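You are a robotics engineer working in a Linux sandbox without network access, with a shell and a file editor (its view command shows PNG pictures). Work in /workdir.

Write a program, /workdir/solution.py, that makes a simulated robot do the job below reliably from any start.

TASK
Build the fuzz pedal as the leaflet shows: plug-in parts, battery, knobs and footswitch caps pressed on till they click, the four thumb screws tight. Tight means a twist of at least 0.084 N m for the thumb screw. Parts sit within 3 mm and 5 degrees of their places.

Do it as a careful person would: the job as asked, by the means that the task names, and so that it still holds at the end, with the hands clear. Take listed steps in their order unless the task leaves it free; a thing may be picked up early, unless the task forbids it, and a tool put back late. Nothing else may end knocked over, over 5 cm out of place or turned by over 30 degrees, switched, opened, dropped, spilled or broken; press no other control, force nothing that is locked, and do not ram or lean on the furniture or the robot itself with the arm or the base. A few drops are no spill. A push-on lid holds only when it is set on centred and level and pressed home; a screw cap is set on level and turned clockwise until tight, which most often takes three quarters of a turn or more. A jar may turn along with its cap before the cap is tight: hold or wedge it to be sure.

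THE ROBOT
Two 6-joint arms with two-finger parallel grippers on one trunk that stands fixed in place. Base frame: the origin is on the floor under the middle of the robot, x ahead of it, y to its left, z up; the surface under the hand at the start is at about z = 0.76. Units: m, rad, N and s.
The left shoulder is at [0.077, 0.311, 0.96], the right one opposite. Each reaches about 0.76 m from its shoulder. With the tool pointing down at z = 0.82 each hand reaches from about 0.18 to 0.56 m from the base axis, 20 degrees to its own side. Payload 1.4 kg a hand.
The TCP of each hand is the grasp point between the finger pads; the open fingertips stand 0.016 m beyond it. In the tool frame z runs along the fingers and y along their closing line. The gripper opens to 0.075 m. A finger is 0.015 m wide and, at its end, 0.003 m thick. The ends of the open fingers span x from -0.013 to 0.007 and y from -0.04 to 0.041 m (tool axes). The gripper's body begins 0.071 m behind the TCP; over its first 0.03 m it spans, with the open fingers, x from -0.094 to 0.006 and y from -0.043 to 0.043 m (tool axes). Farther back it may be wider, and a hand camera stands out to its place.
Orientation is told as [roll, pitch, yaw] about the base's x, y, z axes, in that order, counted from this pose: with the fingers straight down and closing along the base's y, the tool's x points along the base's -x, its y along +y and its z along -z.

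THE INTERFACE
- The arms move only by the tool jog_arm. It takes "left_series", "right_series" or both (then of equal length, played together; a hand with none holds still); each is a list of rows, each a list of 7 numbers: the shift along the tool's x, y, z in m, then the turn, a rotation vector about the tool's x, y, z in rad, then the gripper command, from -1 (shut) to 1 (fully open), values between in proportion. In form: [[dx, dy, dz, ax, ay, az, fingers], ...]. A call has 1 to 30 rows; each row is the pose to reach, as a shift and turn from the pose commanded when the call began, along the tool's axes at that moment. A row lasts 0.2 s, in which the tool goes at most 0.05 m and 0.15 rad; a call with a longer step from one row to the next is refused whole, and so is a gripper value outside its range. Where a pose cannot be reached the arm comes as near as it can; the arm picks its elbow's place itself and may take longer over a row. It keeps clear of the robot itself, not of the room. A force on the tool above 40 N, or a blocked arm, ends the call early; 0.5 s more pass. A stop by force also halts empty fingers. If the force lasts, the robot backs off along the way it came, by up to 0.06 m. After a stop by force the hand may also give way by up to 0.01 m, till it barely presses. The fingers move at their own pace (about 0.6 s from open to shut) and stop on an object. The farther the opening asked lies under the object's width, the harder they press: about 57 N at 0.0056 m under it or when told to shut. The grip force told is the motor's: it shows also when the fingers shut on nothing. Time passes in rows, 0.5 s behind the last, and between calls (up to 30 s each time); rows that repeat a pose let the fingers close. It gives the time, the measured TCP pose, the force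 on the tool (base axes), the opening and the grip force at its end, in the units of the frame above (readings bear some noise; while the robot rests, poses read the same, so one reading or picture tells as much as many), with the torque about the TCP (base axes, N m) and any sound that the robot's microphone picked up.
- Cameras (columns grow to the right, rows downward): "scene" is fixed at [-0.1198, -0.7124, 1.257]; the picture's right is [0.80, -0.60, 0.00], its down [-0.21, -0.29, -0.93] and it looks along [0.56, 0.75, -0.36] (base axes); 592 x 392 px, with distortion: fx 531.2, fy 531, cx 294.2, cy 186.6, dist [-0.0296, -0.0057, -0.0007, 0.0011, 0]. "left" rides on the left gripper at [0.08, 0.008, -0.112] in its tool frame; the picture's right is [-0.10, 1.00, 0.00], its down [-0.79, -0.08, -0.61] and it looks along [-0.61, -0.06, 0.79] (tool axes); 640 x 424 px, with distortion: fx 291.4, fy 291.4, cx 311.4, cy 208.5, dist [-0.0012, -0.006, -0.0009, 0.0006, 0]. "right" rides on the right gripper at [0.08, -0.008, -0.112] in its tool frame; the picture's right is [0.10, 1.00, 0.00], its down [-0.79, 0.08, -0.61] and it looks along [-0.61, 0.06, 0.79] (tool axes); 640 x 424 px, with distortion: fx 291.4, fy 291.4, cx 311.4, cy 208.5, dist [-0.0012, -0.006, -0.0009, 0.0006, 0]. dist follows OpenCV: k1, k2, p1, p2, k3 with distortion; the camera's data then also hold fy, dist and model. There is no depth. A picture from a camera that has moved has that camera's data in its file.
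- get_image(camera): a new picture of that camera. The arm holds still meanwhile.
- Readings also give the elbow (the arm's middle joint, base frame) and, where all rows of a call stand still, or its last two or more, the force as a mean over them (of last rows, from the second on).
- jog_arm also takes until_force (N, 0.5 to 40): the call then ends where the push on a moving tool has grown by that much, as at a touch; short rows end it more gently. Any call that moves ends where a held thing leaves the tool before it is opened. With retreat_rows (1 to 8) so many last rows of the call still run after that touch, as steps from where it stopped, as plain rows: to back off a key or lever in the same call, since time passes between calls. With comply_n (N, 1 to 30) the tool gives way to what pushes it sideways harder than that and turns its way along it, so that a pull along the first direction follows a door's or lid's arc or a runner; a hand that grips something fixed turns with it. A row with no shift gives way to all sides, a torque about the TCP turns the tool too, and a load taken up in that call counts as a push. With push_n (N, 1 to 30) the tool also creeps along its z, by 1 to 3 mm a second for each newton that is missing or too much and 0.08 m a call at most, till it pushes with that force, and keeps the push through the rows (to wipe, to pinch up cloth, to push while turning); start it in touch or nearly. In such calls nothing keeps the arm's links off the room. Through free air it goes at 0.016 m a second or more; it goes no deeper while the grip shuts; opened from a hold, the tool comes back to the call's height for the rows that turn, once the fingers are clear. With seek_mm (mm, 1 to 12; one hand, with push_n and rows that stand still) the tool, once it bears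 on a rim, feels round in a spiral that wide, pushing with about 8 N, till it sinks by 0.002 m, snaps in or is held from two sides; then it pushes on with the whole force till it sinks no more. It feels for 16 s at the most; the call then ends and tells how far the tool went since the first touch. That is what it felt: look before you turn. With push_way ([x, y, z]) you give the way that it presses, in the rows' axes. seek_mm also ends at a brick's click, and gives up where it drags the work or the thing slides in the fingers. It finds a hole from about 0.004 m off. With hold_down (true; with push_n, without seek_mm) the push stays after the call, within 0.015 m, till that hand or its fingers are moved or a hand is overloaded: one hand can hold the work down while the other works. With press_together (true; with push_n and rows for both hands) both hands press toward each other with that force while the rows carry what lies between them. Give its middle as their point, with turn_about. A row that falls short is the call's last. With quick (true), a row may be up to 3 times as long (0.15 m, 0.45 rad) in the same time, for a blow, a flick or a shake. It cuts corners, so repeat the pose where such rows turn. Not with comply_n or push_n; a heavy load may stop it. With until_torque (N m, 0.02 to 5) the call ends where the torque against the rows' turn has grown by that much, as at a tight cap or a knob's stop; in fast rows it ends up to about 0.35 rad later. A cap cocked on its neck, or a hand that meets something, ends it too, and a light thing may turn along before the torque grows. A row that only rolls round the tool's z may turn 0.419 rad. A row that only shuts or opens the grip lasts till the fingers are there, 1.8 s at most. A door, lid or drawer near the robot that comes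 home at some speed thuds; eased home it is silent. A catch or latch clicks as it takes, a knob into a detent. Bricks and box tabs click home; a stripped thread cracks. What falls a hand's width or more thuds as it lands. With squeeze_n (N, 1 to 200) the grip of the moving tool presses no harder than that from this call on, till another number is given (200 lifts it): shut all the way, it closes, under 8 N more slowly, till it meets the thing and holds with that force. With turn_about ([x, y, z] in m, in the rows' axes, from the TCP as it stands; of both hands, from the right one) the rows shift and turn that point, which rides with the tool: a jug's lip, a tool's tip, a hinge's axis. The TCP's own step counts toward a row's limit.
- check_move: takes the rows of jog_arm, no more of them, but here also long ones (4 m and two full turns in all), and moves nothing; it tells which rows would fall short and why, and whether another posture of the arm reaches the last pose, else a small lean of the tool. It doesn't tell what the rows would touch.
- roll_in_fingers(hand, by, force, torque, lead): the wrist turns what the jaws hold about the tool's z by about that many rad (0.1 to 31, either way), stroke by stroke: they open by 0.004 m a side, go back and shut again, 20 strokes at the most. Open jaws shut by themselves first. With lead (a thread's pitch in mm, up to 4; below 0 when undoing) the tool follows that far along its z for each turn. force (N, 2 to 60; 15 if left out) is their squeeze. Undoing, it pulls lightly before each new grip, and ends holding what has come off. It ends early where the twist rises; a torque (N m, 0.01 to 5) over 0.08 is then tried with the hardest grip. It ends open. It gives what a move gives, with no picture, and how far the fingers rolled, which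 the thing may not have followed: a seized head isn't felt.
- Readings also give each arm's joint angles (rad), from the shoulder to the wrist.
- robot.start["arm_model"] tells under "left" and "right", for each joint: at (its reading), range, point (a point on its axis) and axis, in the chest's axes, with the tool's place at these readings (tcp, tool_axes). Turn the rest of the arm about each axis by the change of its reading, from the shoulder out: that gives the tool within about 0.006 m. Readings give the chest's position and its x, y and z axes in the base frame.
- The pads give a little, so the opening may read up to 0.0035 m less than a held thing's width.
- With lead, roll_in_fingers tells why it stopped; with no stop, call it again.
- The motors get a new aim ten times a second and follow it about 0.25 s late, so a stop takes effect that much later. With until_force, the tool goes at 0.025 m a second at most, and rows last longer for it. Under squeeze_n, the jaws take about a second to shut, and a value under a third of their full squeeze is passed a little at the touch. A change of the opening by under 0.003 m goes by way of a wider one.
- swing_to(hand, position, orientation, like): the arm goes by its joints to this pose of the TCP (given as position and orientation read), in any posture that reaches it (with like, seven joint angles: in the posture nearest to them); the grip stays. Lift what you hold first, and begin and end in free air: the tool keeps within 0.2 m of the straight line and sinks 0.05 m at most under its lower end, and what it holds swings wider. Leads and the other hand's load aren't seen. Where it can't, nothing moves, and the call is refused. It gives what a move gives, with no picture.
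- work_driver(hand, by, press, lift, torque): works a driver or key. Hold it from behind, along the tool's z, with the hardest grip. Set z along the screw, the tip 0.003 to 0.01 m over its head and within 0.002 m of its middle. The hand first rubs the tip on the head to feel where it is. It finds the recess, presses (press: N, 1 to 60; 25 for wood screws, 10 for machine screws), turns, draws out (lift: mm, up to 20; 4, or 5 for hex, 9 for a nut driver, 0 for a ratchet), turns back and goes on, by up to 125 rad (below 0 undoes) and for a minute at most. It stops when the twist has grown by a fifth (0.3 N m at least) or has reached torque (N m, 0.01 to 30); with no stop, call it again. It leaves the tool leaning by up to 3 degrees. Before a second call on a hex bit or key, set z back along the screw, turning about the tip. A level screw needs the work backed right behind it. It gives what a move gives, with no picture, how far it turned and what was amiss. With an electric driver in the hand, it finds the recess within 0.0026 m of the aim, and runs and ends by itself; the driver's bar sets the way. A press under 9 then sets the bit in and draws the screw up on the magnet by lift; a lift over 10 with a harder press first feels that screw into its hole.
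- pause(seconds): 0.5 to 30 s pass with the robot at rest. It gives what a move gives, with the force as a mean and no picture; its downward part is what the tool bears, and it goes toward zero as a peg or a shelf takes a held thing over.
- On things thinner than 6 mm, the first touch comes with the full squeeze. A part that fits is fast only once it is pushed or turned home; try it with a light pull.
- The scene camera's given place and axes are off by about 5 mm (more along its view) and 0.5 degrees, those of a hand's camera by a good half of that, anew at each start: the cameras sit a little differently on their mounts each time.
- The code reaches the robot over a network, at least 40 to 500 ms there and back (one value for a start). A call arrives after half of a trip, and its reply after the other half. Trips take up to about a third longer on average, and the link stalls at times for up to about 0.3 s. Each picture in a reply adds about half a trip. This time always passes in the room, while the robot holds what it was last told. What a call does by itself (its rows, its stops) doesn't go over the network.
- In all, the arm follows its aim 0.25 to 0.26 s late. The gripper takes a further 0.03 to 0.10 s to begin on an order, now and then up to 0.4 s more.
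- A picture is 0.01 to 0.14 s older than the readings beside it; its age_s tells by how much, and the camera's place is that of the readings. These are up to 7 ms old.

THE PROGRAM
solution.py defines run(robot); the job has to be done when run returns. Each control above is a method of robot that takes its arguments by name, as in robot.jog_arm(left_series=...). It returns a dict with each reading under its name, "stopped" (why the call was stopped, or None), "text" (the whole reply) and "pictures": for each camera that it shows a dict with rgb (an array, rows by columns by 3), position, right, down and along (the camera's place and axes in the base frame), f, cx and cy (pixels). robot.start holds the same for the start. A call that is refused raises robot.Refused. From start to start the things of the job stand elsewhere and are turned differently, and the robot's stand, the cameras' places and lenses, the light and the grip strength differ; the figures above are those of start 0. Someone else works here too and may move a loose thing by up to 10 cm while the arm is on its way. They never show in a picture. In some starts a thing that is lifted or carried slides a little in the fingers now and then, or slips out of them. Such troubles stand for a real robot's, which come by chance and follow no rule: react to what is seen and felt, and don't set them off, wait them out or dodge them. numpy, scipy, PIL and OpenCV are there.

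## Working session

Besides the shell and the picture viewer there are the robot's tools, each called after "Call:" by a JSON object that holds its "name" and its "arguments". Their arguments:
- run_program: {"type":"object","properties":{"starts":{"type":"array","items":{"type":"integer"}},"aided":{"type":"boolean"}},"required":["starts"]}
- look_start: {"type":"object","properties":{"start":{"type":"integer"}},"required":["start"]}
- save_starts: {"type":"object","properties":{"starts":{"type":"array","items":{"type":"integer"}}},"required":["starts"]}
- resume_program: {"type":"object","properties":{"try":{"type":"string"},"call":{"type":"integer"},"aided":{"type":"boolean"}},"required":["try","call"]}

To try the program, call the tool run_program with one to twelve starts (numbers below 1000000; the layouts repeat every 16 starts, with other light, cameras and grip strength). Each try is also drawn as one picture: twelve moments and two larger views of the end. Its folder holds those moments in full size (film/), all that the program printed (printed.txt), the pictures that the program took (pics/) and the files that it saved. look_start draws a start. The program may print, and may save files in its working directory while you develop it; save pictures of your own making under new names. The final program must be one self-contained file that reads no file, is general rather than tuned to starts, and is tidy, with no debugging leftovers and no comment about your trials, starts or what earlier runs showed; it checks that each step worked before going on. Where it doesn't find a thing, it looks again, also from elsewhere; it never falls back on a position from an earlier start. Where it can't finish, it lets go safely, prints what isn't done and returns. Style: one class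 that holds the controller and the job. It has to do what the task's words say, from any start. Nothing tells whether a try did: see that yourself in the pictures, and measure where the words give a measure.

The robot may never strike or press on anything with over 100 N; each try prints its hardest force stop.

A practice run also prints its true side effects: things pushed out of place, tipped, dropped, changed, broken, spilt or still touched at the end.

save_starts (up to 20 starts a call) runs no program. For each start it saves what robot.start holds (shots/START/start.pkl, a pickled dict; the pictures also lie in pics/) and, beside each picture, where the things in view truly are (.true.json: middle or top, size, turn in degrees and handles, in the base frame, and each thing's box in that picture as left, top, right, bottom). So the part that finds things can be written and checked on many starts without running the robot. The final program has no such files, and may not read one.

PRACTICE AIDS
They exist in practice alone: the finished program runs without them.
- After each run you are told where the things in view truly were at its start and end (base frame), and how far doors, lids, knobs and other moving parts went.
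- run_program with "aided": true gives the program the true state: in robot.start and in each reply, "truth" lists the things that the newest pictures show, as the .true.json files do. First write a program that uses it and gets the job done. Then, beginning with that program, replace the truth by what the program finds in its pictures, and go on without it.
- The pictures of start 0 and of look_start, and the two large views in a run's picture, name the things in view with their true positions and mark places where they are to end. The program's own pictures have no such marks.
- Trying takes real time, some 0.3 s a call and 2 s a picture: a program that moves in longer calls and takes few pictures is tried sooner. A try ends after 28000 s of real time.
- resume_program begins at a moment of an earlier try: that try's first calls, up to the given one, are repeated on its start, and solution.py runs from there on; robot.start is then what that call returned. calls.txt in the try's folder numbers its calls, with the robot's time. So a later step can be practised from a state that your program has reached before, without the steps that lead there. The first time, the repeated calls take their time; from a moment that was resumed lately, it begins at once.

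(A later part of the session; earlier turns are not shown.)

```bash
cd /workdir; python3 dev/steps.py runs/024_start2 13 full | cut -c1-260 | head; grep -A14 '===== tighten' runs/024_start2/log.txt | tail -16 | cut -c1-260; cat cache/k2?.txt
```

```text
 626 ===== tighten right screw cpu 166
 630 0 SEE pedal s0.60 n103 u0.7 screw s0.54 n39 u2.9 z -0.3 moved [-0.7 0.4] 0.2 TRUE [0.315, -0.021, 0.804] yaw 132.0 tilt 0 PANEL [0.363, -0.087, 0.803] yaw -92.0 tilt 0
 632   !! stopped in row 14 (right hand): the torque grew by the amount asked; the commanded pose is now the measured one stopped in row 14 (right hand): the torque grew by th
 632  turn 50 {'until_torque': 0.1} yaw 0.82 off [0.3 0.2 -0.1] F [1.6 3.2 2.0] Tz -0.06 w 11.1 grip 49.1  stopped in row 14 (right hand): the torque grew by the amount asked;
 634    more [-0.09, -0.1]
 637 1 SEE pedal s0.60 n99 u0.9 screw s0.58 n38 u2.5 z 0.1 moved [0.2 -0.5] -0.2 TRUE [0.315, -0.021, 0.804] yaw 106.0 tilt 0 PANEL [0.363, -0.087, 0.803] yaw -92.0 tilt 0
 639  turn 50 {'until_torque': 0.1} yaw -1.28 off [2.3 -1.2 -0.3] F [2.8 1.9 -0.3] Tz 0.19 w 11.7 grip 49.0
 641    more [0.15, 0.14]
 643 2 SEE pedal s0.67 n93 u9.4 screw s0.58 n39 u1.7 z -0.1 moved [-9.4 -5.2] -8.4 TRUE [0.316, -0.021, 0.804] yaw -40.0 tilt 0 PANEL [0.355, -0.093, 0.803] yaw -101.0 tilt 0
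 651  turn 20 short yaw 0.96 off [0.4 0.4 1.1] F [-1.7 -1.4 3.1] Tz 0.04 w 11.6 grip 20.3
--
 626 ===== tighten right screw cpu 166
 630 0 SEE pedal s0.60 n103 u0.7 screw s0.54 n39 u2.9 z -0.3 moved [-0.7 0.4] 0.2 TRUE [0.315, -0.021, 0.804] yaw 132.0 tilt 0 PANEL [0.363, -0.087, 0.803] yaw -92.0 tilt 0
 632   !! stopped in row 14 (right hand): the torque grew by the amount asked; the commanded pose is now the measured one stopped in row 14 (right hand): the torque grew by the amount asked; the commanded pose is now the measured one
 632  turn 50 {'until_torque': 0.1} yaw 0.82 off [0.3 0.2 -0.1] F [1.6 3.2 2.0] Tz -0.06 w 11.1 grip 49.1  stopped in row 14 (right hand): the torque grew by the amount asked; the commanded pose is now the measured one
 634    more [-0.09, -0.1]
 637 1 SEE pedal s0.60 n99 u0.9 screw s0.58 n38 u2.5 z 0.1 moved [0.2 -0.5] -0.2 TRUE [0.315, -0.021, 0.804] yaw 106.0 tilt 0 PANEL [0.363, -0.087, 0.803] yaw -92.0 tilt 0
 639  turn 50 {'until_torque': 0.1} yaw -1.28 off [2.3 -1.2 -0.3] F [2.8 1.9 -0.3] Tz 0.19 w 11.7 grip 49.0  
 641    more [0.15, 0.14]
 643 2 SEE pedal s0.67 n93 u9.4 screw s0.58 n39 u1.7 z -0.1 moved [-9.4 -5.2] -8.4 TRUE [0.316, -0.021, 0.804] yaw -40.0 tilt 0 PANEL [0.355, -0.093, 0.803] yaw -101.0 tilt 0
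 651  turn 20 short yaw 0.96 off [0.4 0.4 1.1] F [-1.7 -1.4 3.1] Tz 0.04 w 11.6 grip 20.3  
 653    more [0.03, 0.05]
 655 3 SEE pedal s0.69 n90 u0.3 screw s0.62 n39 u1.4 z 0.1 moved [0.1 0.0] -0.3 TRUE [0.316, -0.021, 0.804] yaw -61.0 tilt 0 PANEL [0.355, -0.093, 0.803] yaw -101.0 tilt 0
 659  turn 35 short yaw 0.96 off [-0.1 1.3 1.3] F [-3.3 -2.3 4.3] Tz 0.02 w 11.5 grip 32.4  
 661    more [0.03, 0.02]
 663 4 SEE pedal s0.70 n92 u0.4 screw s0.59 n39 u1.2 z 0.2 moved [0.4 0.2] -0.2 TRUE [0.317, -0.02, 0.804] yaw -82.0 tilt 0 PANEL [0.355, -0.093, 0.803] yaw -101.0 tilt 0
../runs/024_start8 882 884 35
../runs/024_start3 429 431 25
../runs/024_start9 405 407 25
```

```bash
cd /workdir; cat dev/ed.py dev/build.py dev/smoke.py; sleep 420; cat cache/k2?.txt
```

```text
def sub(p,*pairs):
    p=p if '/' in p else '/workdir/src/'+p+'.py'; s=open(p).read()
    for a,b in zip(pairs[::2],pairs[1::2]):
        assert s.count(a)==1,(s.count(a),a); s=s.replace(a,b)
    open(p,'w').write(s)
def cut(p,start,end,new):
    p=p if '/' in p else '/workdir/src/'+p+'.py'; s=open(p).read()
    assert s.count(start)==1,(s.count(start),start); i=s.index(start); j=s.index(end,i+1) if end else len(s)
    open(p,'w').write(s[:i]+new+s[j:])
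import glob,os,sys,types
ORDER=['a_geom','b_sight','c_const','c_kit','d_belief','e_find','f_move','g_handle','h_job']
def text(): return ''.join(open(f'/workdir/src/{n}.py').read() for n in ORDER if os.path.exists(f'/workdir/src/{n}.py'))
def load():
    m=types.ModuleType('prog'); sys.modules['prog']=m
    for_tb=f'/tmp/prog_{os.getpid()}.py'; t=text(); open(for_tb,'w').write(t)
    exec(compile(t,for_tb,'exec'),m.__dict__); return m
if __name__=='__main__': open('/workdir/solution.py','w').write(text())
"""runs the job's control flow on a kinematic fake robot with perception stubbed out"""
import sys,faulthandler; faulthandler.dump_traceback_later(280,exit=True)
from tr import *
import importlib
if len(sys.argv)>2: importlib.import_module(sys.argv[2])
P.screw=lambda *a:0
class Fake:
    class Refused(Exception): pass
    def __init__(s,b):
        s.b=b; s.n=0; s.r={'stopped':None,'text':'','clock':0}; s.cmd={h.side:h.command for h in b.hands}; s.w={h.side:h.width for h in b.hands}; s.expect=0; s.turns=0; s.fill()
    def fill(s):
        for h in s.b.hands:
            j=joints_for(h.arm,s.cmd[h.side]); j=np.clip(h.joints,j-h.lead[1],j-h.lead[0]); T=tool_pose(h.arm,j+np.sign(j-h.joints)*JOINT_PLAY); k=h.side
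            s.r.update({k+'_position':T[:3,3],k+'_orientation':Rotation.from_matrix(T[:3,:3]@TOOL_DOWN).as_euler('xyz'),k+'_width':s.w[k],k+'_ft_force':[0,0,0],k+'_ft_torque':[0,0,0.2*(s.turns%8>4)],k+'_joint angles':[0]*7,k+'_gripper_force':0})
        s.n+=1; return dict(s.r)
    def jog_arm(s,**kw):
        for k in s.cmd:
            rows=kw.get(k+'_series')
            if rows:
                R=np.array(rows); assert len(R)<=30
                d=np.diff(np.vstack([np.zeros(7),R]),axis=0); assert np.linalg.norm(d[:,:3],axis=1).max()<=0.05
                s.cmd[k]=s.cmd[k]@frame(R[-1,:3],turn(R[-1,3:6])); s.w[k]=(R[-1,6]+1)/2*WIDEST or s.expect-0.001
                s.turns+=kw.get('squeeze_n',200)<200
        return s.fill()
    def swing_to(s,**k): return s.fill()
    pause=swing_to
side=sys.argv[1]
b=thaw('/workdir/runs/019_start3/ck79.pkl' if side=='left' else '/workdir/runs/019_start2/ck227.pkl'); b.pedal=b.enclosure; b.robot=F=Fake(b)
class Fits(dict):
    def get(s,k,d=None): return Record(taken=True,support=1,count=1)
b.views[-1].fits=Fits()
for v in b.views: v.fits=Fits()
P.look=P.measure=lambda *a:True
def insp(b,h,t):
    if abs(t.pose[2,3]-0.758)<0.009 or t.pose[0,3]>0.47:
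        fall=b.ground(apply(t.pose,[t.shape.middle]),t)[0]-apply(t.pose,t.shape.skin)[:,2].min(); b.put(t,b.table,nudged(t.pose,np.r_[0,0,fall-0.0008,0.04,0.03,0.05]),doubt(1,1,1,1)); b.level(t); say(b,'level',ps(t.pose))
    return True
P.inspect=insp
if side=='right':
    e,p=b.enclosure,b.right.plate; E,Q=e.pose,p.pose; e.parent=b.table; b.put(e,b.table,E,doubt(1,1,1,1)); b.put(p,b.table,Q,doubt(1,1,1,1))
P.find_pedal=P.survey=lambda *a:None
g0=P.grip
def grip(b,h,t,g): F.expect=g.width; g0(b,h,t,g)
P.grip=grip
p0=P.push
def push(b,h,p,f): b.clicked|=bool(np.linalg.norm(f[-1])>12); return p0(b,h,p,f*0)
P.push=push
steps=b.steps()
if side=='right':
    b.left.plate.fitted=True; b.inner[0].thing=b.left.plate; b.right.plate.fitted=False
b.inner[0].thing=b.left.plate; b.inner[0].place=b.inner[0].places[0]
steps=steps[3:10] if side=='left' else steps[10:]
for s in steps:
    if s[0].startswith('tighten'): F.expect=0.0126
    b.insist(*s[1:])
for h in b.hands: b.insist(b.park,h)
print(OUT)
../runs/024_start8 882 884 35
../runs/024_start2 1028 1030 46
../runs/024_start1 897 899 35
../runs/024_start4 864 866 31
../runs/024_start3 429 431 25
../runs/024_start9 405 407 25
../runs/024_start10 498 500 31
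../runs/024_start13 537 539 21
```

```bash
cd /workdir; cat cache/k2?.txt; ps aux | grep k2.py | head; ls cache | grep held; diff -rq src src_bak_022 | head; grep -n "no screws yet" src/h_job.py
```

```text
../runs/024_start8 882 884 35
../runs/024_start2 1028 1030 46
../runs/024_start1 897 899 35
../runs/024_start4 864 866 31
../runs/024_start6 857 859 30
../runs/024_start3 429 431 25
../runs/024_start9 405 407 25
../runs/024_start10 498 500 31
../runs/024_start13 537 539 21
../runs/024_start14 506 508 31
../runs/024_start15 419 421 25
agent     7408  0.0  0.0   4320  2608 ?        S    01:02   0:00 grep k2.py
held_1.pkl
held_10.pkl
held_13.pkl
held_14.pkl
held_15.pkl
held_2.pkl
held_3.pkl
held_4.pkl
held_6.pkl
held_8.pkl
held_9.pkl
185:        raise Setback("no screws yet")
```

```bash
cd /workdir/dev; cp -r ../src ../src_bak_024; cat > k3.py <<'E'
from runner import *
SH=make_shapes()
for s in (1,2,4,6,8,11):
    f=f'/workdir/cache/held_{s}.pkl'
    if not os.path.exists(f): continue
    R=pickle.load(open(f,'rb')); C=read_calls(f'/workdir/runs/024_start{s}')
    out=[]
    for r in R:
        if r['name'] in('pointer','knob'):
            t=r['truth']; e=None if t is None else wrap((yaw_of(r['pose'])/DEG-90-t['yaw']),360)
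            out.append(f"{chr(10) if r['name']=='pointer' else ''}{r['name'][0]}{r['n']}:{'-' if e is None else round(e,1)}"+(f"(t{t['tilt']})" if t else ''))
    print(s,' '.join(out))
    T=[c[2]['truth'] for c in C if not isinstance(c[2],str) and c[2].get('truth')][-1]; T=T['things'] if isinstance(T,dict) else T
    print('  end',[(t['name'],t['yaw']) for t in T if 'knob' in t['name'] or t['name'].endswith('panel')])
E
python3 k3.py
```

```text
1 
p718:-2.1(t0) k733:-2.8(t0) k736:-2.9(t0) k742:-3.0(t1) 
p759:-0.0(t0) k769:-0.4(t0) k771:-0.7(t2) k777:-0.3(t2) 
p795:-3.1(t0) k806:-3.2(t0) k808:-3.7(t1) k815:-4.4(t1)
  end [('pedal face panel', -91.0), ('pedal knob', -87.0), ('pedal knob', -90.0), ('pedal knob', -88.0)]
2 
p680:-1.3(t0) k691:-1.0(t0) k694:-1.0(t0) k701:-1.1(t0) 
p722:-1.2(t0) k729:-1.3(t0) k731:-1.4(t1) k733:-1.5(t1) 
p752:0.2(t0) k767:0.4(t1) k769:0.5(t0) k773:0.4(t0)
  end [('pedal face panel', -101.0), ('pedal knob', -103.0), ('pedal knob', -100.0), ('pedal knob', -100.0)]
4 
p665:0.1(t0) k679:-0.2(t0) k682:-0.3(t0) k685:0.2(t0) 
p707:4.4(t0) k716:3.6(t0) k718:2.8(t0) k723:3.0(t1) 
p741:2.4(t0) k757:2.1(t0) k759:2.5(t1) k768:1.9(t1)
  end [('pedal face panel', -90.0), ('pedal knob', -93.0), ('pedal knob', -94.0), ('pedal knob', -91.0)]
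6 
p683:3.3(t0) k691:2.9(t0) k693:2.3(t1) k702:2.9(t1) 
p718:-1.3(t0) k727:-1.4(t0) k729:-1.7(t1) k734:-1.6(t1) 
p754:-1.1(t0) k762:-2.1(t0) k765:-2.1(t0) k769:-2.1(t0)
  end [('pedal face panel', -99.0), ('pedal knob', -101.0), ('pedal knob', -98.0), ('pedal knob', -97.0)]
8 
p702:-4.5(t0) k713:-3.6(t0) k716:-2.8(t1) k721:-3.3(t1) 
p741:1.5(t0) k756:0.4(t0) k758:-0.1(t0) k761:0.8(t0) 
p783:-2.8(t0) k792:6.9(t0) k794:6.8(t0) k796:7.1(t0)
  end [('pedal face panel', -93.0), ('pedal knob', -95.0), ('pedal knob', -101.0), ('pedal knob', -90.0)]
11 
p647:2.0(t0) k659:2.4(t0) k661:2.5(t1) k664:1.6(t1) 
p686:0.4(t0) k699:-0.5(t1) k701:-0.7(t1) k704:-1.0(t1) 
p724:-1.7(t0) k733:-2.6(t0) k736:-2.6(t1) k739:-2.5(t1)
  end [('pedal face panel', -99.0), ('pedal knob', -100.0), ('pedal knob', -98.0), ('pedal knob', -96.0)]
```

```bash
cd /workdir/dev; cat > k4.py <<'E'
from runner import *
SH=make_shapes(); K=SH['knob']
data=[]
for s in (1,2,4,6,8,11):
    R=pickle.load(open(f'/workdir/cache/held_{s}.pkl','rb')); C=read_calls(f'/workdir/runs/024_start{s}')
    for r in R:
        if r['name']=='pointer':
            for n,p in r['views']: data.append(dict(s=s,kind='free',n=n,group=r['n'],pic=C[n][2]['pictures']['right'],view=p,pose=r['pose'],truth=r['truth']))
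        elif r['name'] not in DECKS: data.append(dict(r,s=s,kind='held',pic=C[r['n']][2]['pictures']['right']))
for s in (3,9,10,13,14,15):
    R=pickle.load(open(f'/workdir/cache/held_{s}.pkl','rb')); C=read_calls(f'/workdir/runs/024_start{s}')
    for r in R: data.append(dict(r,s=s,kind='held',pic=C[r['n']][2]['pictures']['left']))
pickle.dump(data,open('/workdir/cache/held_all.pkl','wb')); print(len(data))
E
python3 k4.py; cat > k5.py <<'E'
from runner import *
SH=make_shapes()
D=pickle.load(open('/workdir/cache/held_all.pkl','rb'))
def mk(d):
    v=make_view({**d['pic'],'rgb':cv2.imdecode(d['pic']['rgb'],1)}); v.pose=d['view']; v.tints={}; return v
def crop(v,pose,shape,half=32,scale=5,gam=0.7,marks=True):
    c=project(v,apply(pose,shape.middle)).astype(int); x0,y0=np.maximum(c-half,0)
    im=v.rgb[y0:y0+2*half,x0:x0+2*half,::-1]; im=(255*(np.clip(im/max(im.max(),60),0,1))**gam).astype(np.uint8); im=cv2.resize(im,None,fx=scale,fy=scale,interpolation=cv2.INTER_CUBIC)
    if marks:
        for p in seen_marks(v,shape,pose,[]).pixels: cv2.circle(im,tuple((((p-(x0,y0)+0.5)*scale-0.5)*16).astype(int)),16,(0,255,255),-1,cv2.LINE_AA,4)
    return im[::-1,::-1].copy()
if __name__=='__main__':
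    ims=[]
    for d in D:
        if d['s']==8 and d['n']>770 and (d['kind']=='free' or d['name']=='knob'): ims.append(crop(mk(d),d['pose'],SH['knob'],half=36,scale=4,marks=False))
    for d in D:
        if d['s']==4 and 700<d['n']<730 and (d['kind']=='free' or d['name']=='knob'): ims.append(crop(mk(d),d['pose'],SH['knob'],half=36,scale=4,marks=False))
    tile(ims,6,'/workdir/v/knob_p1.png')
E
python3 k5.py
```

```text
401
```

View /workdir/v/knob_p1.png

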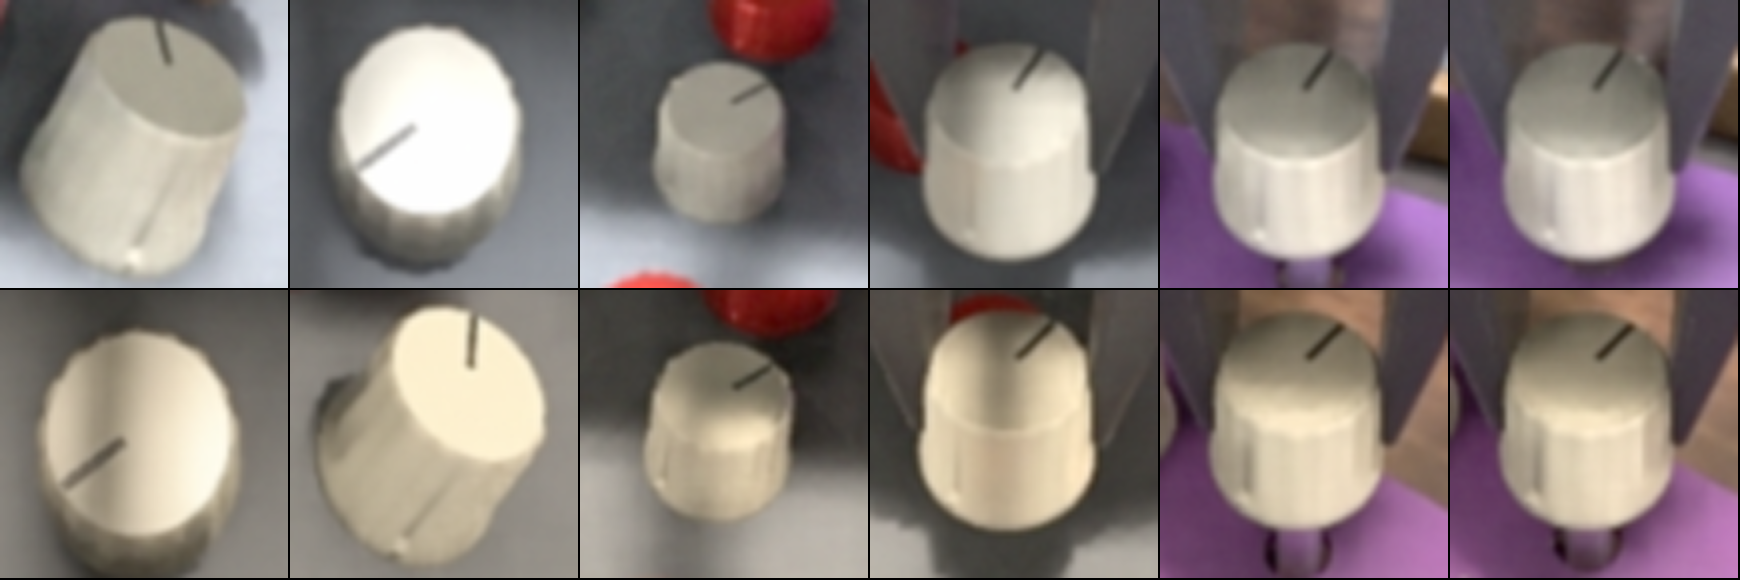

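```bash
cd /workdir/dev; cat > k6.py <<'E'
from k5 import *
K=SH['knob']
def line_fit(v,pose,lo=3.2,hi=7.8,z=17.3):
    # coarse
    yaws=np.arange(-25,25,1.0)*DEG; asides=np.arange(-12,13)*0.2*MM; rs=np.linspace(lo,hi,11)*MM
    lines=np.array(list(itertools.product(rs,asides,[z*MM])))
    pts=apply(pose,lines@about_z(-yaws))
    light=np.log(sample(v.rgb,project(v,pts)).mean(2)+8).reshape(len(yaws),-1,len(asides))
    m=light.mean(1); dark=np.minimum(m[:,:-14],m[:,14:])-m[:,7:-7]
    sc=(dark*np.exp(-0.5*np.square(asides[7:-7]/MM))).max(1); y=yaws[sc.argmax()]
    y0=y
    for it in range(3):
        p=pose@frame(rotation=about_z(y)); off=0 if it==0 else a
        L=lines+np.array([0,1,0])*off
        g=sample(v.rgb,project(v,apply(p,L))[None]).mean(2).reshape(len(rs),-1)
        w=slice(4,-4); bg=(g[:,2:6].mean(1,keepdims=True)+g[:,-6:-2].mean(1,keepdims=True))/2+(g[:,-6:-2].mean(1,keepdims=True)-g[:,2:6].mean(1,keepdims=True))*asides/(17*0.2*MM)
        d=np.maximum(1-g/bg-0.03,0)[:,w]**2; c=(d@asides[w])/(d.sum(1)+1e-9)+off
        k,a0=np.polyfit(rs,c,1); y+=k; a=a0
    return y0,y,a0,rs.mean()
rows=[]
for d in D:
    if d['kind']=='held' and d['name']=='knob' or d['kind']=='free':
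        v=mk(d); pose=d['pose']
        bl=[(gripper_shape(round(d['width']*5000)/5),v.pose@d['tool'],0.7*MM)] if d['kind']=='held' else []
        f=match([(v,bl)],K,pose,doubt(1,0.7,1,0.01))
        true=(d['truth']['yaw']+90)*DEG
        y0,y,a,r=line_fit(v,f.pose); e=lambda q:wrap(yaw_of(f.pose)+q-true)/DEG
        rows.append((d['kind']=='held',e(0),e(y0),e(y),e(y+a/r),a*1000,f.support,d['s'],d['n']))
R=np.array(rows)
for k in (0,1):
    Q=R[R[:,0]==k]; print('held' if k else 'free',len(Q),'mean',Q[:,1:6].mean(0),'sd',Q[:,1:6].std(0),'max',np.abs(Q[:,1:6]).max(0))
    for w in (0.2,0.4,0.6,0.8): e=Q[:,3]*(1-w)+Q[:,4]*w; print('  w',w,e.mean().round(2),e.std().round(2),np.abs(e).max().round(2))
print(R[R[:,0]==1][:,1:])
E
python3 k6.py
```

```text
free 54 mean [-0.26  0.28  0.19  0.21  0.  ] sd [2.26 1.48 1.08 1.33 0.15] max [4.47 3.76 2.6  2.89 0.4 ]
  w 0.2 0.19 0.94 1.86
  w 0.4 0.2 0.9 1.75
  w 0.6 0.2 0.96 2.09
  w 0.8 0.2 1.11 2.49
held 54 mean [-0.11  0.17  0.07  0.01 -0.01] sd [2.64 1.82 0.83 2.07 0.2 ] max [7.05 4.41 1.84 5.22 0.56]
  w 0.2 0.06 0.84 1.99
  w 0.4 0.05 1.04 2.69
  w 0.6 0.03 1.34 3.53
  w 0.8 0.02 1.69 4.37
[[ -2.82   0.18   1.11   0.22  -0.09   0.64   1.   733.  ]
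 [ -2.86   1.14  -0.15   0.86   0.1    0.71   1.   736.  ]
 [ -3.01  -0.01  -0.19   0.32   0.05   0.68   1.   742.  ]
 [ -0.43  -1.43   1.06  -2.39  -0.33   0.5    1.   769.  ]
 [ -0.68  -2.68  -1.67  -2.39  -0.07   0.64   1.   771.  ]
 [ -0.32  -4.32  -0.55  -3.69  -0.3    0.64   1.   777.  ]
 [ -3.17   2.83   0.77   2.96   0.21   0.44   1.   806.  ]
 [ -3.68  -2.68   0.97  -4.86  -0.56   0.49   1.   808.  ]
 [ -4.37  -1.37   0.89  -3.39  -0.41   0.49   1.   815.  ]
 [ -1.     1.    -0.11  -0.9   -0.08   0.6    2.   691.  ]
 [ -1.03   0.97  -0.43  -0.86  -0.04   0.63   2.   694.  ]
 [ -1.14   0.86  -0.62  -0.97  -0.03   0.58   2.   701.  ]
 [ -1.33   1.67   1.43  -1.05  -0.24   0.69   2.   729.  ]
 [ -1.43  -0.43   0.56  -0.57  -0.11   0.65   2.   731.  ]
 [ -1.48  -1.48   0.37  -1.38  -0.17   0.66   2.   733.  ]
 [  0.38  -0.62  -1.32  -0.34   0.09   0.66   2.   767.  ]
 [  0.5   -0.5   -0.78  -0.77   0.     0.57   2.   769.  ]
 [  0.38  -1.62  -1.02  -1.28  -0.03   0.63   2.   773.  ]
 [ -0.16  -0.16   0.89   0.62  -0.03   0.62   4.   679.  ]
 [ -0.28  -0.28  -0.98  -0.38   0.06   0.58   4.   682.  ]
 [  0.19  -0.81  -0.62  -1.32  -0.07   0.58   4.   685.  ]
 [  3.65   2.65   1.74   2.95   0.12   0.65   4.   716.  ]
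 [  2.82   2.82  -0.06   2.77   0.27   0.68   4.   718.  ]
 [  3.03   3.03   0.14   3.09   0.28   0.65   4.   723.  ]
 [  2.14   3.14   0.47   2.72   0.22   0.79   4.   757.  ]
 [  2.5    2.5    1.07   2.54   0.14   0.67   4.   759.  ]
 [  1.95   1.95   0.51   2.63   0.2    0.68   4.   768.  ]
 [  2.93  -2.07   1.15  -2.05  -0.31   0.63   6.   691.  ]
 [  2.27  -2.73   0.76  -2.08  -0.27   0.55   6.   693.  ]
 [  2.86  -1.14   0.8   -1.06  -0.18   0.64   6.   702.  ]
 [ -1.42  -2.42  -0.92  -2.29  -0.13   0.62   6.   727.  ]
 [ -1.73  -1.73  -0.75  -1.35  -0.06   0.75   6.   729.  ]
 [ -1.62  -0.62  -0.93  -1.09  -0.01   0.72   6.   734.  ]
 [ -2.09  -1.09   0.27  -1.19  -0.14   0.67   6.   762.  ]
 [ -2.1   -0.1    0.23   0.42   0.02   0.61   6.   765.  ]
 [ -2.13  -0.13  -0.15   0.15   0.03   0.55   6.   769.  ]
 [ -3.6   -0.6   -0.33  -1.11  -0.08   0.87   8.   713.  ]
 [ -2.83   1.17   0.38   1.68   0.12   0.78   8.   716.  ]
 [ -3.26   0.74   0.27   1.25   0.09   0.8    8.   721.  ]
 [  0.36   1.36   0.44  -1.03  -0.14   0.61   8.   756.  ]
 [ -0.08  -1.08  -0.    -1.29  -0.12   0.62   8.   758.  ]
 [  0.78  -0.22   0.84  -0.25  -0.11   0.65   8.   761.  ]
 [  6.86   0.86  -1.84   2.85   0.45   0.69   8.   792.  ]
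 [  6.78  -0.22  -1.23  -0.28   0.09   0.68   8.   794.  ]
 [  7.05   0.05  -0.94   0.42   0.13   0.73   8.   796.  ]
 [  2.41   4.41   1.01   5.22   0.4    0.6   11.   659.  ]
 [  2.48   3.48   0.91   4.63   0.36   0.7   11.   661.  ]
 [  1.62   3.62   0.03   4.02   0.38   0.72  11.   664.  ]
 [ -0.5    0.5    1.     0.11  -0.09   0.69  11.   699.  ]
 [ -0.7    0.3   -0.33   0.07   0.04   0.68  11.   701.  ]
 [ -1.01  -1.01  -0.54  -1.26  -0.07   0.6   11.   704.  ]
 [ -2.56  -0.56  -0.7   -0.08   0.06   0.57  11.   733.  ]
 [ -2.61   0.39   0.05   0.19   0.01   0.55  11.   736.  ]
 [ -2.52   1.48   0.68   0.95   0.03   0.56  11.   739.  ]]
```

```bash
cd /workdir/dev; cat > k7.py <<'E'
from k5 import *
rows=[]; ims=[]
for i,d in enumerate(D):
    if d['kind']!='held': continue
    v=mk(d); pose=d['pose']; S=SH[d['name']]; hand=v.pose@d['tool']
    bl=[(gripper_shape(round(d['width']*5000)/5),hand,0.7*MM)]
    J=carried(pose[:3,3]-apply(hand,d['pivot']),hand[:3,:3])
    def cov(*s): return J@np.diag(np.square(np.array(s)*np.repeat([MM,DEG],3)))@J.T
    a=match([(v,bl)],S,pose,cov(0.5,0.4,0.5,1,2,1)); w=match([(v,bl)],S,pose,cov(3,0.5,3,1,6,1))
    def sh(f): return hand[:3,:3].T@(apply(f.pose,S.middle)-apply(pose,S.middle))*1000
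    px=lambda f:np.linalg.norm(project(v,apply(f.pose,S.middle))-project(v,apply(pose,S.middle)))
    t=d['truth']; te=hand[:3,:3].T@(np.array(t['centre'])-apply(pose,S.middle))*1000 if t else np.zeros(3)
    rows.append((d['s'],d['n'],d['name'],a,w,sh(a),sh(w),px(w),te,i))
for n in sorted({r[2] for r in rows}):
    Q=[r for r in rows if r[2]==n]
    print(n,len(Q),'narrow sup %.2f+-%.2f min %.2f'%(np.mean([r[3].support for r in Q]),np.std([r[3].support for r in Q]),min(r[3].support for r in Q)),'cnt',np.mean([r[3].count for r in Q]).round(),'shift',np.median([r[5] for r in Q],0),'wide med',np.median([r[6] for r in Q],0),'px',np.percentile([r[7] for r in Q],[50,90,100]))
for r in rows:
    if r[7]>2.5: print(r[9],r[:3],'sup %.2f %.2f merit %.1f %.1f n %d %d'%(r[3].support,r[4].support,r[3].merit,r[4].merit,r[3].count,r[4].count),r[6].round(1),'px %.1f'%r[7],'true',r[8].round(1))
E
python3 k7.py
```

```text
battery 18 narrow sup 0.47+-0.17 min 0.24 cnt 85.0 shift [ 0.25 -0.65 -0.31] wide med [ 0.69 -0.72 -1.57] px [ 1.95  6.98 14.08]
cap 51 narrow sup 0.48+-0.33 min -0.15 cnt 21.0 shift [ 0.02  0.08 -0.12] wide med [ 1.17  0.03 -1.65] px [ 1.46  9.28 12.85]
capacitor 50 narrow sup 0.50+-0.10 min 0.25 cnt 25.0 shift [-0.11 -0.05 -0.01] wide med [-0.54 -0.1   1.17] px [ 0.68  2.01 19.95]
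chip 20 narrow sup 0.50+-0.11 min 0.30 cnt 34.0 shift [-0.04 -0.07 -0.09] wide med [ 0.49 -0.07 -0.53] px [0.71 2.22 4.72]
knob 54 narrow sup 0.64+-0.08 min 0.44 cnt 21.0 shift [-0.24  0.15  0.04] wide med [-0.78  0.21  0.9 ] px [ 0.94  3.08 14.6 ]
relay 22 narrow sup 0.66+-0.06 min 0.55 cnt 35.0 shift [-0.16 -0.08 -0.29] wide med [ 0.4  -0.05 -1.23] px [0.88 1.53 1.97]
screw 84 narrow sup 0.44+-0.11 min 0.20 cnt 22.0 shift [-0.21  0.06  0.01] wide med [-1.    0.12  0.99] px [1.02 2.36 6.61]
transistor 48 narrow sup 0.42+-0.18 min -0.45 cnt 24.0 shift [-0.13 -0.1  -0.1 ] wide med [-0.24 -0.13  0.19] px [ 0.91  3.45 12.9 ]
9 (1, 305, 'screw') sup 0.42 0.54 merit 4.8 6.7 n 24 30 [ 3.2 -0.2 -2.7] px 2.7 true [ 1.9 -2.2 -0.3]
53 (2, 327, 'screw') sup 0.55 0.53 merit 4.4 3.4 n 19 19 [ 2.1 -0.2  2.2] px 5.6 true [-6.2 -5.4 -0.8]
69 (2, 767, 'knob') sup 0.65 0.70 merit 9.6 10.4 n 22 21 [-2.5  0.3  1. ] px 3.2 true [-9.2 -3.5 -1.9]
70 (2, 769, 'knob') sup 0.44 0.59 merit 5.2 8.3 n 22 22 [-2.5  0.3  1.1] px 3.2 true [-9.  -1.8 -1.7]
71 (2, 773, 'knob') sup 0.63 0.64 merit 8.9 9.0 n 21 21 [-2.1  0.2  0.3] px 3.3 true [-9.5 -2.  -1.3]
75 (2, 846, 'cap') sup 0.12 0.68 merit -1.7 13.8 n 21 37 [ 6.5  0.  -2.5] px 8.8 true [0. 0. 0.]
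76 (2, 848, 'cap') sup -0.09 0.71 merit -6.0 13.9 n 21 37 [ 6.2  0.  -1.5] px 9.1 true [0. 0. 0.]
77 (2, 854, 'cap') sup -0.15 0.73 merit -7.1 14.7 n 21 37 [ 6.6  0.  -2.2] px 9.2 true [0. 0. 0.]
78 (2, 869, 'cap') sup 0.01 0.77 merit -3.7 15.8 n 20 37 [ 6.4 -0.  -2. ] px 9.1 true [0. 0. 0.]
79 (2, 880, 'cap') sup 0.03 0.79 merit -3.7 16.1 n 22 37 [ 6.4 -0.  -1.9] px 9.2 true [0. 0. 0.]
80 (2, 890, 'cap') sup 0.00 0.80 merit -4.0 16.4 n 21 37 [ 6.4 -0.  -1.9] px 9.2 true [0. 0. 0.]
81 (2, 900, 'cap') sup -0.01 0.77 merit -4.3 15.9 n 21 37 [ 6.3 -0.1 -1.7] px 9.1 true [0. 0. 0.]
82 (2, 912, 'cap') sup -0.08 0.78 merit -5.7 16.0 n 21 37 [ 6.4 -0.  -1.9] px 9.3 true [0. 0. 0.]
83 (2, 923, 'cap') sup -0.08 0.79 merit -5.7 16.1 n 21 37 [ 6.4 -0.1 -1.8] px 9.2 true [0. 0. 0.]
84 (2, 931, 'cap') sup 0.05 0.78 merit -3.3 16.0 n 22 37 [ 6.4 -0.  -1.8] px 9.3 true [0. 0. 0.]
85 (2, 941, 'cap') sup -0.07 0.76 merit -5.5 15.6 n 21 37 [ 6.2 -0.1 -1.5] px 9.3 true [0. 0. 0.]
86 (2, 951, 'cap') sup -0.03 0.77 merit -4.3 16.0 n 19 37 [ 6.3 -0.1 -1.7] px 9.3 true [0. 0. 0.]
87 (2, 962, 'cap') sup -0.04 0.79 merit -5.1 16.3 n 21 37 [ 6.4 -0.1 -1.8] px 9.3 true [0. 0. 0.]
88 (2, 972, 'cap') sup 0.02 0.75 merit -3.7 15.3 n 21 37 [ 6.5 -0.  -2. ] px 9.3 true [0. 0. 0.]
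89 (2, 985, 'cap') sup -0.01 0.63 merit -4.3 13.2 n 21 39 [ 7.6  0.  -3.7] px 9.6 true [0. 0. 0.]
95 (4, 257, 'screw') sup 0.33 0.43 merit 2.1 4.2 n 23 26 [ 4.5  0.1 -3.9] px 3.7 true [-3.1 -3.   0.2]
115 (4, 716, 'knob') sup 0.63 0.64 merit 10.2 10.4 n 24 24 [-1.4  0.4 -1.3] px 4.0 true [-2.8 -4.1 -3.9]
116 (4, 718, 'knob') sup 0.69 0.67 merit 11.6 11.6 n 24 25 [-1.1  0.3 -1.7] px 3.9 true [-4.4 -2.1 -2.8]
117 (4, 723, 'knob') sup 0.66 0.59 merit 10.9 12.2 n 24 39 [ 7.2 -0.7  1.1] px 14.6 true [-4.3 -1.9 -2.6]
138 (6, 280, 'screw') sup 0.32 0.52 merit 3.4 3.8 n 22 19 [ 2.5 -0.5  2.4] px 6.6 true [-1.5 -9.2 -1.2]
139 (6, 308, 'screw') sup 0.49 0.50 merit 3.3 3.3 n 20 20 [-1.6  0.2 -0.2] px 2.8 true [-8.7 -1.6 -1.2]
140 (6, 311, 'screw') sup 0.38 0.39 merit 2.1 2.3 n 20 20 [-2.  -0.   0.4] px 2.9 true [ 3.1 -7.6  0. ]
141 (6, 315, 'screw') sup 0.43 0.44 merit 2.6 2.7 n 20 20 [-1.9  0.1  0.2] px 2.8 true [ 2.9 -8.2  0. ]
151 (6, 727, 'knob') sup 0.60 0.61 merit 8.6 9.0 n 22 22 [-1.5  0.2 -0.2] px 2.8 true [-8.7 -3.  -1.6]
152 (6, 729, 'knob') sup 0.61 0.75 merit 9.3 12.0 n 23 22 [-1.5  0.2 -0.2] px 2.7 true [-7.5  4.4 -1.4]
153 (6, 734, 'knob') sup 0.65 0.72 merit 10.7 11.3 n 24 22 [-1.4  0.2 -0.3] px 2.8 true [-8.1  4.3 -1.8]
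179 (8, 320, 'screw') sup 0.27 0.34 merit 2.0 2.6 n 25 30 [ 0.9 -0.2  1.1] px 2.7 true [-11.8  12.7   3.3]
201 (8, 820, 'cap') sup 0.73 0.70 merit 11.4 12.6 n 22 26 [ 7.3 -0.4  0.6] px 12.9 true [0. 0. 0.]
237 (11, 768, 'cap') sup 0.77 0.64 merit 10.7 12.0 n 19 28 [ 5.2 -0.3  0.8] px 10.3 true [0. 0. 0.]
238 (11, 770, 'cap') sup 0.65 0.65 merit 8.4 8.5 n 19 19 [-0.5  0.  -2.6] px 3.7 true [0. 0. 0.]
239 (11, 774, 'cap') sup 0.61 0.65 merit 7.6 8.4 n 19 19 [-0.6  0.1 -2.5] px 3.6 true [0. 0. 0.]
255 (3, 260, 'chip') sup 0.35 0.32 merit 2.6 2.5 n 32 34 [ 1.1 -0.   3. ] px 4.7 true [-1.1 -1.4  0.8]
267 (3, 420, 'battery') sup 0.31 0.37 merit 11.8 16.5 n 84 84 [-1.3 -0.5 -2.9] px 5.2 true [ 1.4 -2.9  0.3]
282 (9, 275, 'transistor') sup -0.45 0.16 merit -5.3 -0.0 n 42 42 [1.  0.8 2.6] px 4.7 true [7.2 0.9 0.1]
283 (9, 278, 'transistor') sup 0.50 0.44 merit 3.1 3.2 n 35 40 [ 1.  -0.1  2.5] px 4.3 true [ 3.3 -0.9 -6. ]
322 (10, 473, 'battery') sup 0.28 0.39 merit 6.8 16.5 n 84 83 [-5.4 -0.7 -4.8] px 14.1 true [ 9.1  0.2 -5.2]
323 (10, 482, 'battery') sup 0.29 0.33 merit 8.7 12.4 n 86 85 [ 3.3 -0.6 -2.9] px 3.1 true [ 7.6 -0.6 -5.1]
338 (13, 459, 'transistor') sup 0.31 0.39 merit 1.9 2.9 n 30 27 [-1.9 -0.5  0.8] px 2.6 true [-1.   7.9 -5.3]
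344 (13, 526, 'battery') sup 0.35 0.39 merit 13.9 18.0 n 86 88 [ 2.8 -0.6 -2.8] px 2.8 true [-7.7  3.8 -1.1]
345 (14, 102, 'capacitor') sup 0.39 0.37 merit 2.7 2.5 n 32 37 [1.5 0.4 0.5] px 3.1 true [  7.8 -26.4  -5.3]
346 (14, 104, 'capacitor') sup 0.54 0.52 merit 3.7 3.7 n 29 33 [ 2.9  0.6 -2.6] px 2.5 true [0. 0. 0.]
367 (14, 400, 'transistor') sup 0.30 0.35 merit 1.8 3.1 n 32 34 [ 1.1 -0.6  2.7] px 4.7 true [23.7  0.7 -0.8]
368 (14, 423, 'transistor') sup 0.09 0.10 merit -0.5 -0.5 n 34 35 [-2.3 -0.3  0.2] px 3.6 true [ 0.2 24.4 -2.4]
369 (14, 426, 'transistor') sup 0.31 0.29 merit 1.6 1.5 n 35 36 [-1.  -0.2 -1.7] px 3.4 true [ 12.2   1.1 -23.3]
374 (14, 486, 'battery') sup 0.33 0.46 merit 10.8 19.7 n 84 79 [-5.7 -0.5 -1.8] px 11.1 true [22.6  2.3 -4.9]
379 (15, 141, 'capacitor') sup 0.39 0.56 merit 3.6 1.8 n 41 54 [11.1 -0.5  0.4] px 19.9 true [  2.2 -12.6  -8.8]
397 (15, 371, 'transistor') sup 0.50 0.56 merit 1.9 4.8 n 18 23 [ 4.6 -0.   5.2] px 12.9 true [10.4 -2.  -0.9]
400 (15, 411, 'battery') sup 0.28 0.36 merit 11.1 16.5 n 85 85 [ 2.8 -0.7 -1.8] px 3.4 true [ 4.3 -9.3 -0.1]
```

```bash
cd /workdir/dev; cat > e4.py <<'E'
from ed import *
cut('e_find','    def read_pointer(',None,'''    def read_pointer(self, knob, views):
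        """Turns the knob's estimate till its x axis runs along the dark line on its top; tells whether that shows."""
        radii, asides = np.linspace(3.2, 7.8, 11) * MM, np.arange(-10, 11) * 0.2 * MM
        lines = np.array(list(itertools.product(radii, np.arange(-17, 18) * 0.2 * MM, knob.shape.high[2:])))

        def darkness(view, yaws):
            light = np.log(sample(view.rgb, project(view, apply(knob.pose, lines @ about_z(-yaws)))).mean(2) + 8)
            light = light.reshape(len(yaws), len(radii), -1)
            return np.minimum(light[..., :-14], light[..., 14:]) - light[..., 7:-7]

        yaws = np.arange(360) * DEG
        scores = sum((darkness(view, yaws).mean(1) * np.exp(-0.5 * np.square(asides / (1.5 * MM)))).max(1) for view in views)
        if scores.max() < 0.08 * len(views):
            return False
        yaw = yaws[[scores.argmax()]]
        for attempt in range(3):
            weights = np.square(np.maximum([darkness(view, yaw)[0] for view in views], 0)) + 1e-9
            slopes = np.polyfit(radii, (weights @ asides / weights.sum(2)).T, 1)[0]
            yaw = yaw + np.clip(np.average(slopes, weights=weights.sum(2).min(1)), -3 * DEG, 3 * DEG)
        knob.anchor = knob.anchor @ frame(rotation=about_z(yaw[0]))
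        self.refresh()
        return True
''')
sub('c_kit','''            firmness.append((np.minimum(spreads / 3, 1.2) - np.abs(centres[:, 0]) / 8 - (axes == "ends"))[good])
''','''            askew = np.abs(centres[:, 0]) / 8 if across else np.square(((weights * x).sum(1) - 0.5) / 5)
            firmness.append((np.minimum(spreads / 3, 1.2) - askew - (axes == "ends"))[good])
''')
cut('g_handle','    def check_hold(','    def set_down(','''    def check_hold(self, hand):
        """Looks how the thing sits in the fingers now; a small one counts as slid only where the picture is plain."""
        thing = hand.held
        if hand.width < hand.held_width - 2.5 * MM:
            raise Setback(f"the {thing.name} has slipped out of the fingers")
        self.look(hand)
        view = self.views[-1]
        if thing.name in DECKS:
            self.loosen(thing, doubt(0.2, 0.6, 1, 0.5))
            self.measure(view, thing)
            return
        lever = carried(thing.pose[:3, 3] - apply(hand.pose, thing.pivot), hand.pose[:3, :3])
        sights = [(view, self.blockers(view, thing, thing.pose[:3, 3]))]
        kept, slid = (match(sights, thing.shape, thing.pose, lever @ spread @ lever.T) for spread in (PINCH_DOUBT, SLIDE_DOUBT))
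        if kept.support < 0.3 and slid.support > 0.52 and slid.merit > kept.merit + 6:
            self.put(thing, hand, thing.pose, SLIDE_DOUBT, apply(inverse(thing.local), thing.pivot))
            self.take_in(view, thing, slid)
        if thing.name == "knob" and tilt_of(thing.pose) < 30 * DEG:
            self.read_pointer(thing, [view])

''')
sub('g_handle','''self.put(thing, hand, hand.pose @ local, np.diag(np.square([0.5 * MM, 0.3 * MM, 0.5 * MM, DEG, 2.5 * DEG, DEG])), grip.contact)''','''self.put(thing, hand, hand.pose @ local, PINCH_DOUBT, grip.contact)''')
sub('c_const','''STROKE, MOST_STROKES, SCREW_SQUEEZE, SCREW_TWIST = 2.6, 24, 15, 0.13
''','''# A screw takes about five turns to run down. The twist that is asked of it includes the wrist's own friction.
STROKE, FREE_STROKES, MOST_STROKES, SCREW_TWIST = 2.6, 12, 22, 0.15
# How well a thing's pose in the fingers is known, along the tool's axes: as they have shut on it, and if it may have slid.
PINCH_DOUBT = np.diag(np.square([0.5 * MM, 0.3 * MM, 0.5 * MM, DEG, 2.5 * DEG, DEG]))
SLIDE_DOUBT = np.diag(np.square([3 * MM, 0.4 * MM, 2.5 * MM, DEG, 5 * DEG, DEG]))
''')
cut('h_job','    def tighten(','    def recover(','''    def tighten(self, hand, seat):
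        """Turns a screw clockwise till it takes the twist twice running; the fingers slip on it before it strips."""
        start, firm, opening, taken = STROKE / 2, STROKE / 2 - 0.35, 22 * MM, 0
        self.check_pedal(hand)
        self.travel(hand, shifted(self.around_screw(hand, seat, start), UP * 0.02), opening)
        self.look(hand)
        self.glide(hand, self.around_screw(hand, seat, start), pace=0.004)
        for stroke in range(MOST_STROKES):
            self.loosen(self.pedal, doubt(1.5, 0.1, 0.1, 3))
            if not self.look(hand, self.pedal):
                raise Setback("the pedal is not where it was")
            self.settle(hand, self.around_screw(hand, seat, start), np.r_[MM, MM, 1.2 * MM, 2 * DEG, 2 * DEG, 10 * DEG])
            yaw = start
            if seat.strokes >= FREE_STROKES:
                self.wind(hand, seat, start, firm, 0.0, squeeze_n=55)
                yaw, taken = firm, taken + 1 if hand.twist > SCREW_TWIST else 0
            if not taken:
                self.wind(hand, seat, yaw, -start, 0.0, squeeze_n=18)
                yaw = -start
            if not 9 * MM < hand.width < 14 * MM:
                raise Setback("the fingers did not close on the screw")
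            self.wind(hand, seat, yaw, start, opening, squeeze_n=FULL_SQUEEZE)
            seat.strokes += 1
            if taken == 2:
                self.glide(hand, shifted(hand.pose, UP * 0.02), pace=0.005)
                return
        raise Setback("a screw does not get tight")

''')
sub('c_const','WIDEST = 0.075\n','WIDEST, FULL_SQUEEZE = 0.075, 200\n')
sub('h_job','play=play, thing=None,','play=play, thing=None, strokes=0,')
sub('g_handle','self.jog(hand, [hand.command], 0.0)','self.jog(hand, [hand.command], 0.0, squeeze_n=FULL_SQUEEZE)')
E
python3 e4.py; cat > k8.py <<'E'
from k5 import *
K=SH['knob']
class B:
    def refresh(s): s.k.pose=s.k.anchor
b=B(); rng=np.random.default_rng(0)
for noise in (0,0.7,1.5):
    E=[]
    for d in D:
        if d['kind']=='held' and d['name']=='knob':
            p=shifted(d['pose'],rng.normal(size=3)*noise*MM/1.5)
            b.k=k=Record(pose=p,anchor=p,shape=K); ok=PedalBuilder.read_pointer(b,k,[mk(d)])
            E.append(wrap(yaw_of(k.pose)/DEG-90-d['truth']['yaw'],360) if ok else np.nan)
    E=np.array(E); print('held',noise,np.isnan(E).sum(),np.nanmean(E).round(2),np.nanstd(E).round(2),np.sort(np.abs(E[~np.isnan(E)]))[-6:])
G={}
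for d in D:
    if d['kind']=='free': G.setdefault((d['s'],d['group']),[]).append(d)
E=[]
for g in G.values():
    p=g[0]['pose']; b.k=k=Record(pose=p,anchor=p,shape=K); ok=PedalBuilder.read_pointer(b,k,[mk(d) for d in g]); E.append(wrap(yaw_of(k.pose)/DEG-90-g[0]['truth']['yaw'],360) if ok else np.nan)
print('free',np.array(E))
E
python3 k8.py
```

```text
held 0 0 0.71 1.97 [ 1.86  1.89  2.04  2.06  3.73 13.07]
held 0.7 0 0.67 3.08 [ 2.16  3.02  4.5   9.62 13.34 13.54]
held 1.5 0 0.08 5.0 [ 8.53  8.76  9.09  9.57 12.56 21.65]
free [-0.27 -0.17  0.45 -0.22 -0.44  0.05  0.33  1.06  1.34 -0.61 -0.17 -0.12 -0.33 -0.11 -0.16  1.06  1.6   0.77]
```

```bash
cd /workdir/dev; cat > e4.py <<'E'
from ed import *
cut('e_find','''        yaw = yaws[[scores.argmax()]]''','''        knob.anchor = knob.anchor @ frame(rotation=about_z(yaw[0]))''','''        yaw = yaws[[scores.argmax()]]
        for attempt in range(4):
            dark = np.maximum([darkness(view, yaw)[0] for view in views], 0)
            weights = np.square(dark) * (np.abs(asides - asides[dark.sum(1).argmax(1), None, None]) < 0.9 * MM) + 1e-9
            shares = weights.sum(2)
            along = radii - (shares @ radii / shares.sum(1))[:, None]
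            yaw = yaw + (weights @ asides * along).sum() / (shares * along ** 2).sum()
''')
E
python3 e4.py; python3 k8.py
```

```text
held 0 0 0.28 0.88 [1.56 1.64 1.89 1.9  1.93 2.3 ]
held 0.7 0 0.24 1.04 [1.99 2.05 2.11 2.17 2.52 2.63]
held 1.5 0 0.32 1.25 [2.29 2.75 2.78 2.88 3.08 3.62]
free [ 0.11 -0.1   0.38 -0.31 -0.4   0.07  0.31  0.95  1.45 -0.31 -0.18 -0.15  0.37 -0.06 -0.19  1.02  1.68  0.75]
```

```bash
cd /workdir/dev; cat > x13.py <<'E'
from tr import *
def a_wind(b,r,n,h,seat,start,end,opening,**k):
    if opening==0: say(b,' wind',seat.strokes,k['squeeze_n'],'T',h.twist,'w',round(h.width*1000,1),'grip',r['right_gripper_force'],'pedal yaw',round(yaw_of(b.pedal.pose)/DEG,1),'off',v3((h.pose[:3,3]-b.around_screw(h,seat,0)[:3,3])*1000))
wrapm('wind',a_wind)
def b_ch(b,h): S.loc=h.held.local.copy()
def a_ch(b,r,n,h):
    s=step_between(S.loc,h.held.local)
    if h.held.name not in DECKS and np.linalg.norm(s[:3])>0.001: say(b,'  SLID',v3(s[:3]*1000),v3(s[3:]/DEG)); snap(b,'slid',[h.held],3)
wrapm('check_hold',a_ch,b_ch)
def run(robot):
    b=PedalBuilder(Logged(robot))
    try: b.build()
    finally:
        print(*OUT,sep=', '); LOG[0].flush()
        print(*[l.strip() for l in open('log.txt') if re.search('Setback|Not done|is built|crack|thud|SLID',l)][:14],sep=' | ')
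E
sed -i "s/s.turns+=kw.get('squeeze_n',200)<200/s.turns+=kw.get('squeeze_n',200)<200/; s/^P.look=P.measure=lambda \*a:True/P.look=P.measure=P.read_pointer=lambda *a:True; prog.match=lambda *a:Record(support=1,merit=0)/" smoke.py; (timeout 290 python3 smoke.py right x13 > ../cache/sm_r.txt 2>&1 &); timeout 290 python3 smoke.py left x13 > ../cache/sm_l.txt 2>&1; sleep 20; tail -3 ../cache/sm_l.txt; grep -E "plan|Setback|Error" ../cache/sm_r.txt; tail -5 ../cache/sm_r.txt; grep plan ../cache/sm_l.txt
```

```text
 167 ===== park left  cpu 112
 168 ===== park right  cpu 112
['capa 42', 'capa 22', 'chip 21', 'rela 18', 'tran 19', 'tran 19', 'batt 25', 'park 1', 'park 0']
   2 plan panel direct contact [-0.0 0.0 13.7] w 59.4 lean 1 0 room 9
  23 plan screw direct contact [0.0 0.0 14.2] w 12.6 lean 6 5 room 9
  43 plan screw direct contact [0.0 0.0 14.2] w 12.6 lean 7 5 room 9
  60 plan screw direct contact [0.0 0.0 14.2] w 12.6 lean 6 5 room 9
  80 plan screw direct contact [0.0 0.0 14.7] w 12.6 lean 2 2 room 9
 241 plan knob direct contact [0.0 0.0 11.1] w 20.4 lean 7 7 room 9
 259 plan knob direct contact [0.0 0.0 11.1] w 20.4 lean 7 7 room 9
 277 plan knob direct contact [0.0 0.0 10.4] w 20.4 lean 0 0 room 9
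 295 plan cap direct contact [0.0 0.0 7.3] w 21.6 lean 0 0 room 9
 315 plan cap direct contact [0.0 0.0 7.3] w 21.6 lean 0 0 room 9
 332   push 0 [-0.0 -0.0 -2.0][-0.0 0.0 0.0] [0.0 0.0 0.0]
 332 ENTERED cap
 335 ===== park left  cpu 123
 335 ===== park right  cpu 123
['<lamb 0', 'fetch 0', 'pane 22', 'scre 20', 'scre 17', 'scre 20', 'scre 17', 'tight 33', 'tight 37', 'tight 37', 'tight 37', 'knob 18', 'knob 18', 'knob 18', 'cap 20', 'cap 20', 'park 0', 'park 1']
   1 plan capacitor REST [305.32 277.32 763.46] yaw -126.0 tilt 90.0 contact [-0.4 -0.0 9.1] w 18.1 lean 0 0 room 9
  13 plan capacitor REST [510.   205.   783.41] yaw 0.0 tilt 0.0 contact [0.0 0.0 13.9] w 10.6 lean 35 55 room 9
  25 plan capacitor direct contact [0.0 0.0 14.5] w 10.6 lean 0 0 room 9
  43 plan capacitor direct contact [0.0 0.0 13.9] w 10.6 lean 17 18 room 9
  65 plan chip direct contact [0.0 1.1 10.5] w 10.7 lean 30 30 room 9
  86 plan relay direct contact [0.1 -0.0 14.9] w 19.7 lean 30 30 room 9
 104 plan transistor direct contact [0.0 0.0 11.7] w 9.7 lean 0 0 room 9
 123 plan transistor direct contact [0.0 0.0 11.7] w 9.7 lean 0 0 room 9
 142 plan battery direct contact [-0.3 0.0 14.4] w 48.6 lean 7 7 room 9
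```

```bash
cd /workdir; printf 'import sys\nsys.path.insert(0, "/workdir/dev")\nfrom x13 import run\n' > solution.py; cat solution.py; cp -r src src_bak_025; free -m; df -h /workdir | tail -1
```

```text
import sys
sys.path.insert(0, "/workdir/dev")
from x13 import run
               total        used        free      shared  buff/cache   available
Mem:            3991         350        3222          13         659        3641
Swap:              0           0           0
/dev/vda        252G   15G   67G  19% /
```

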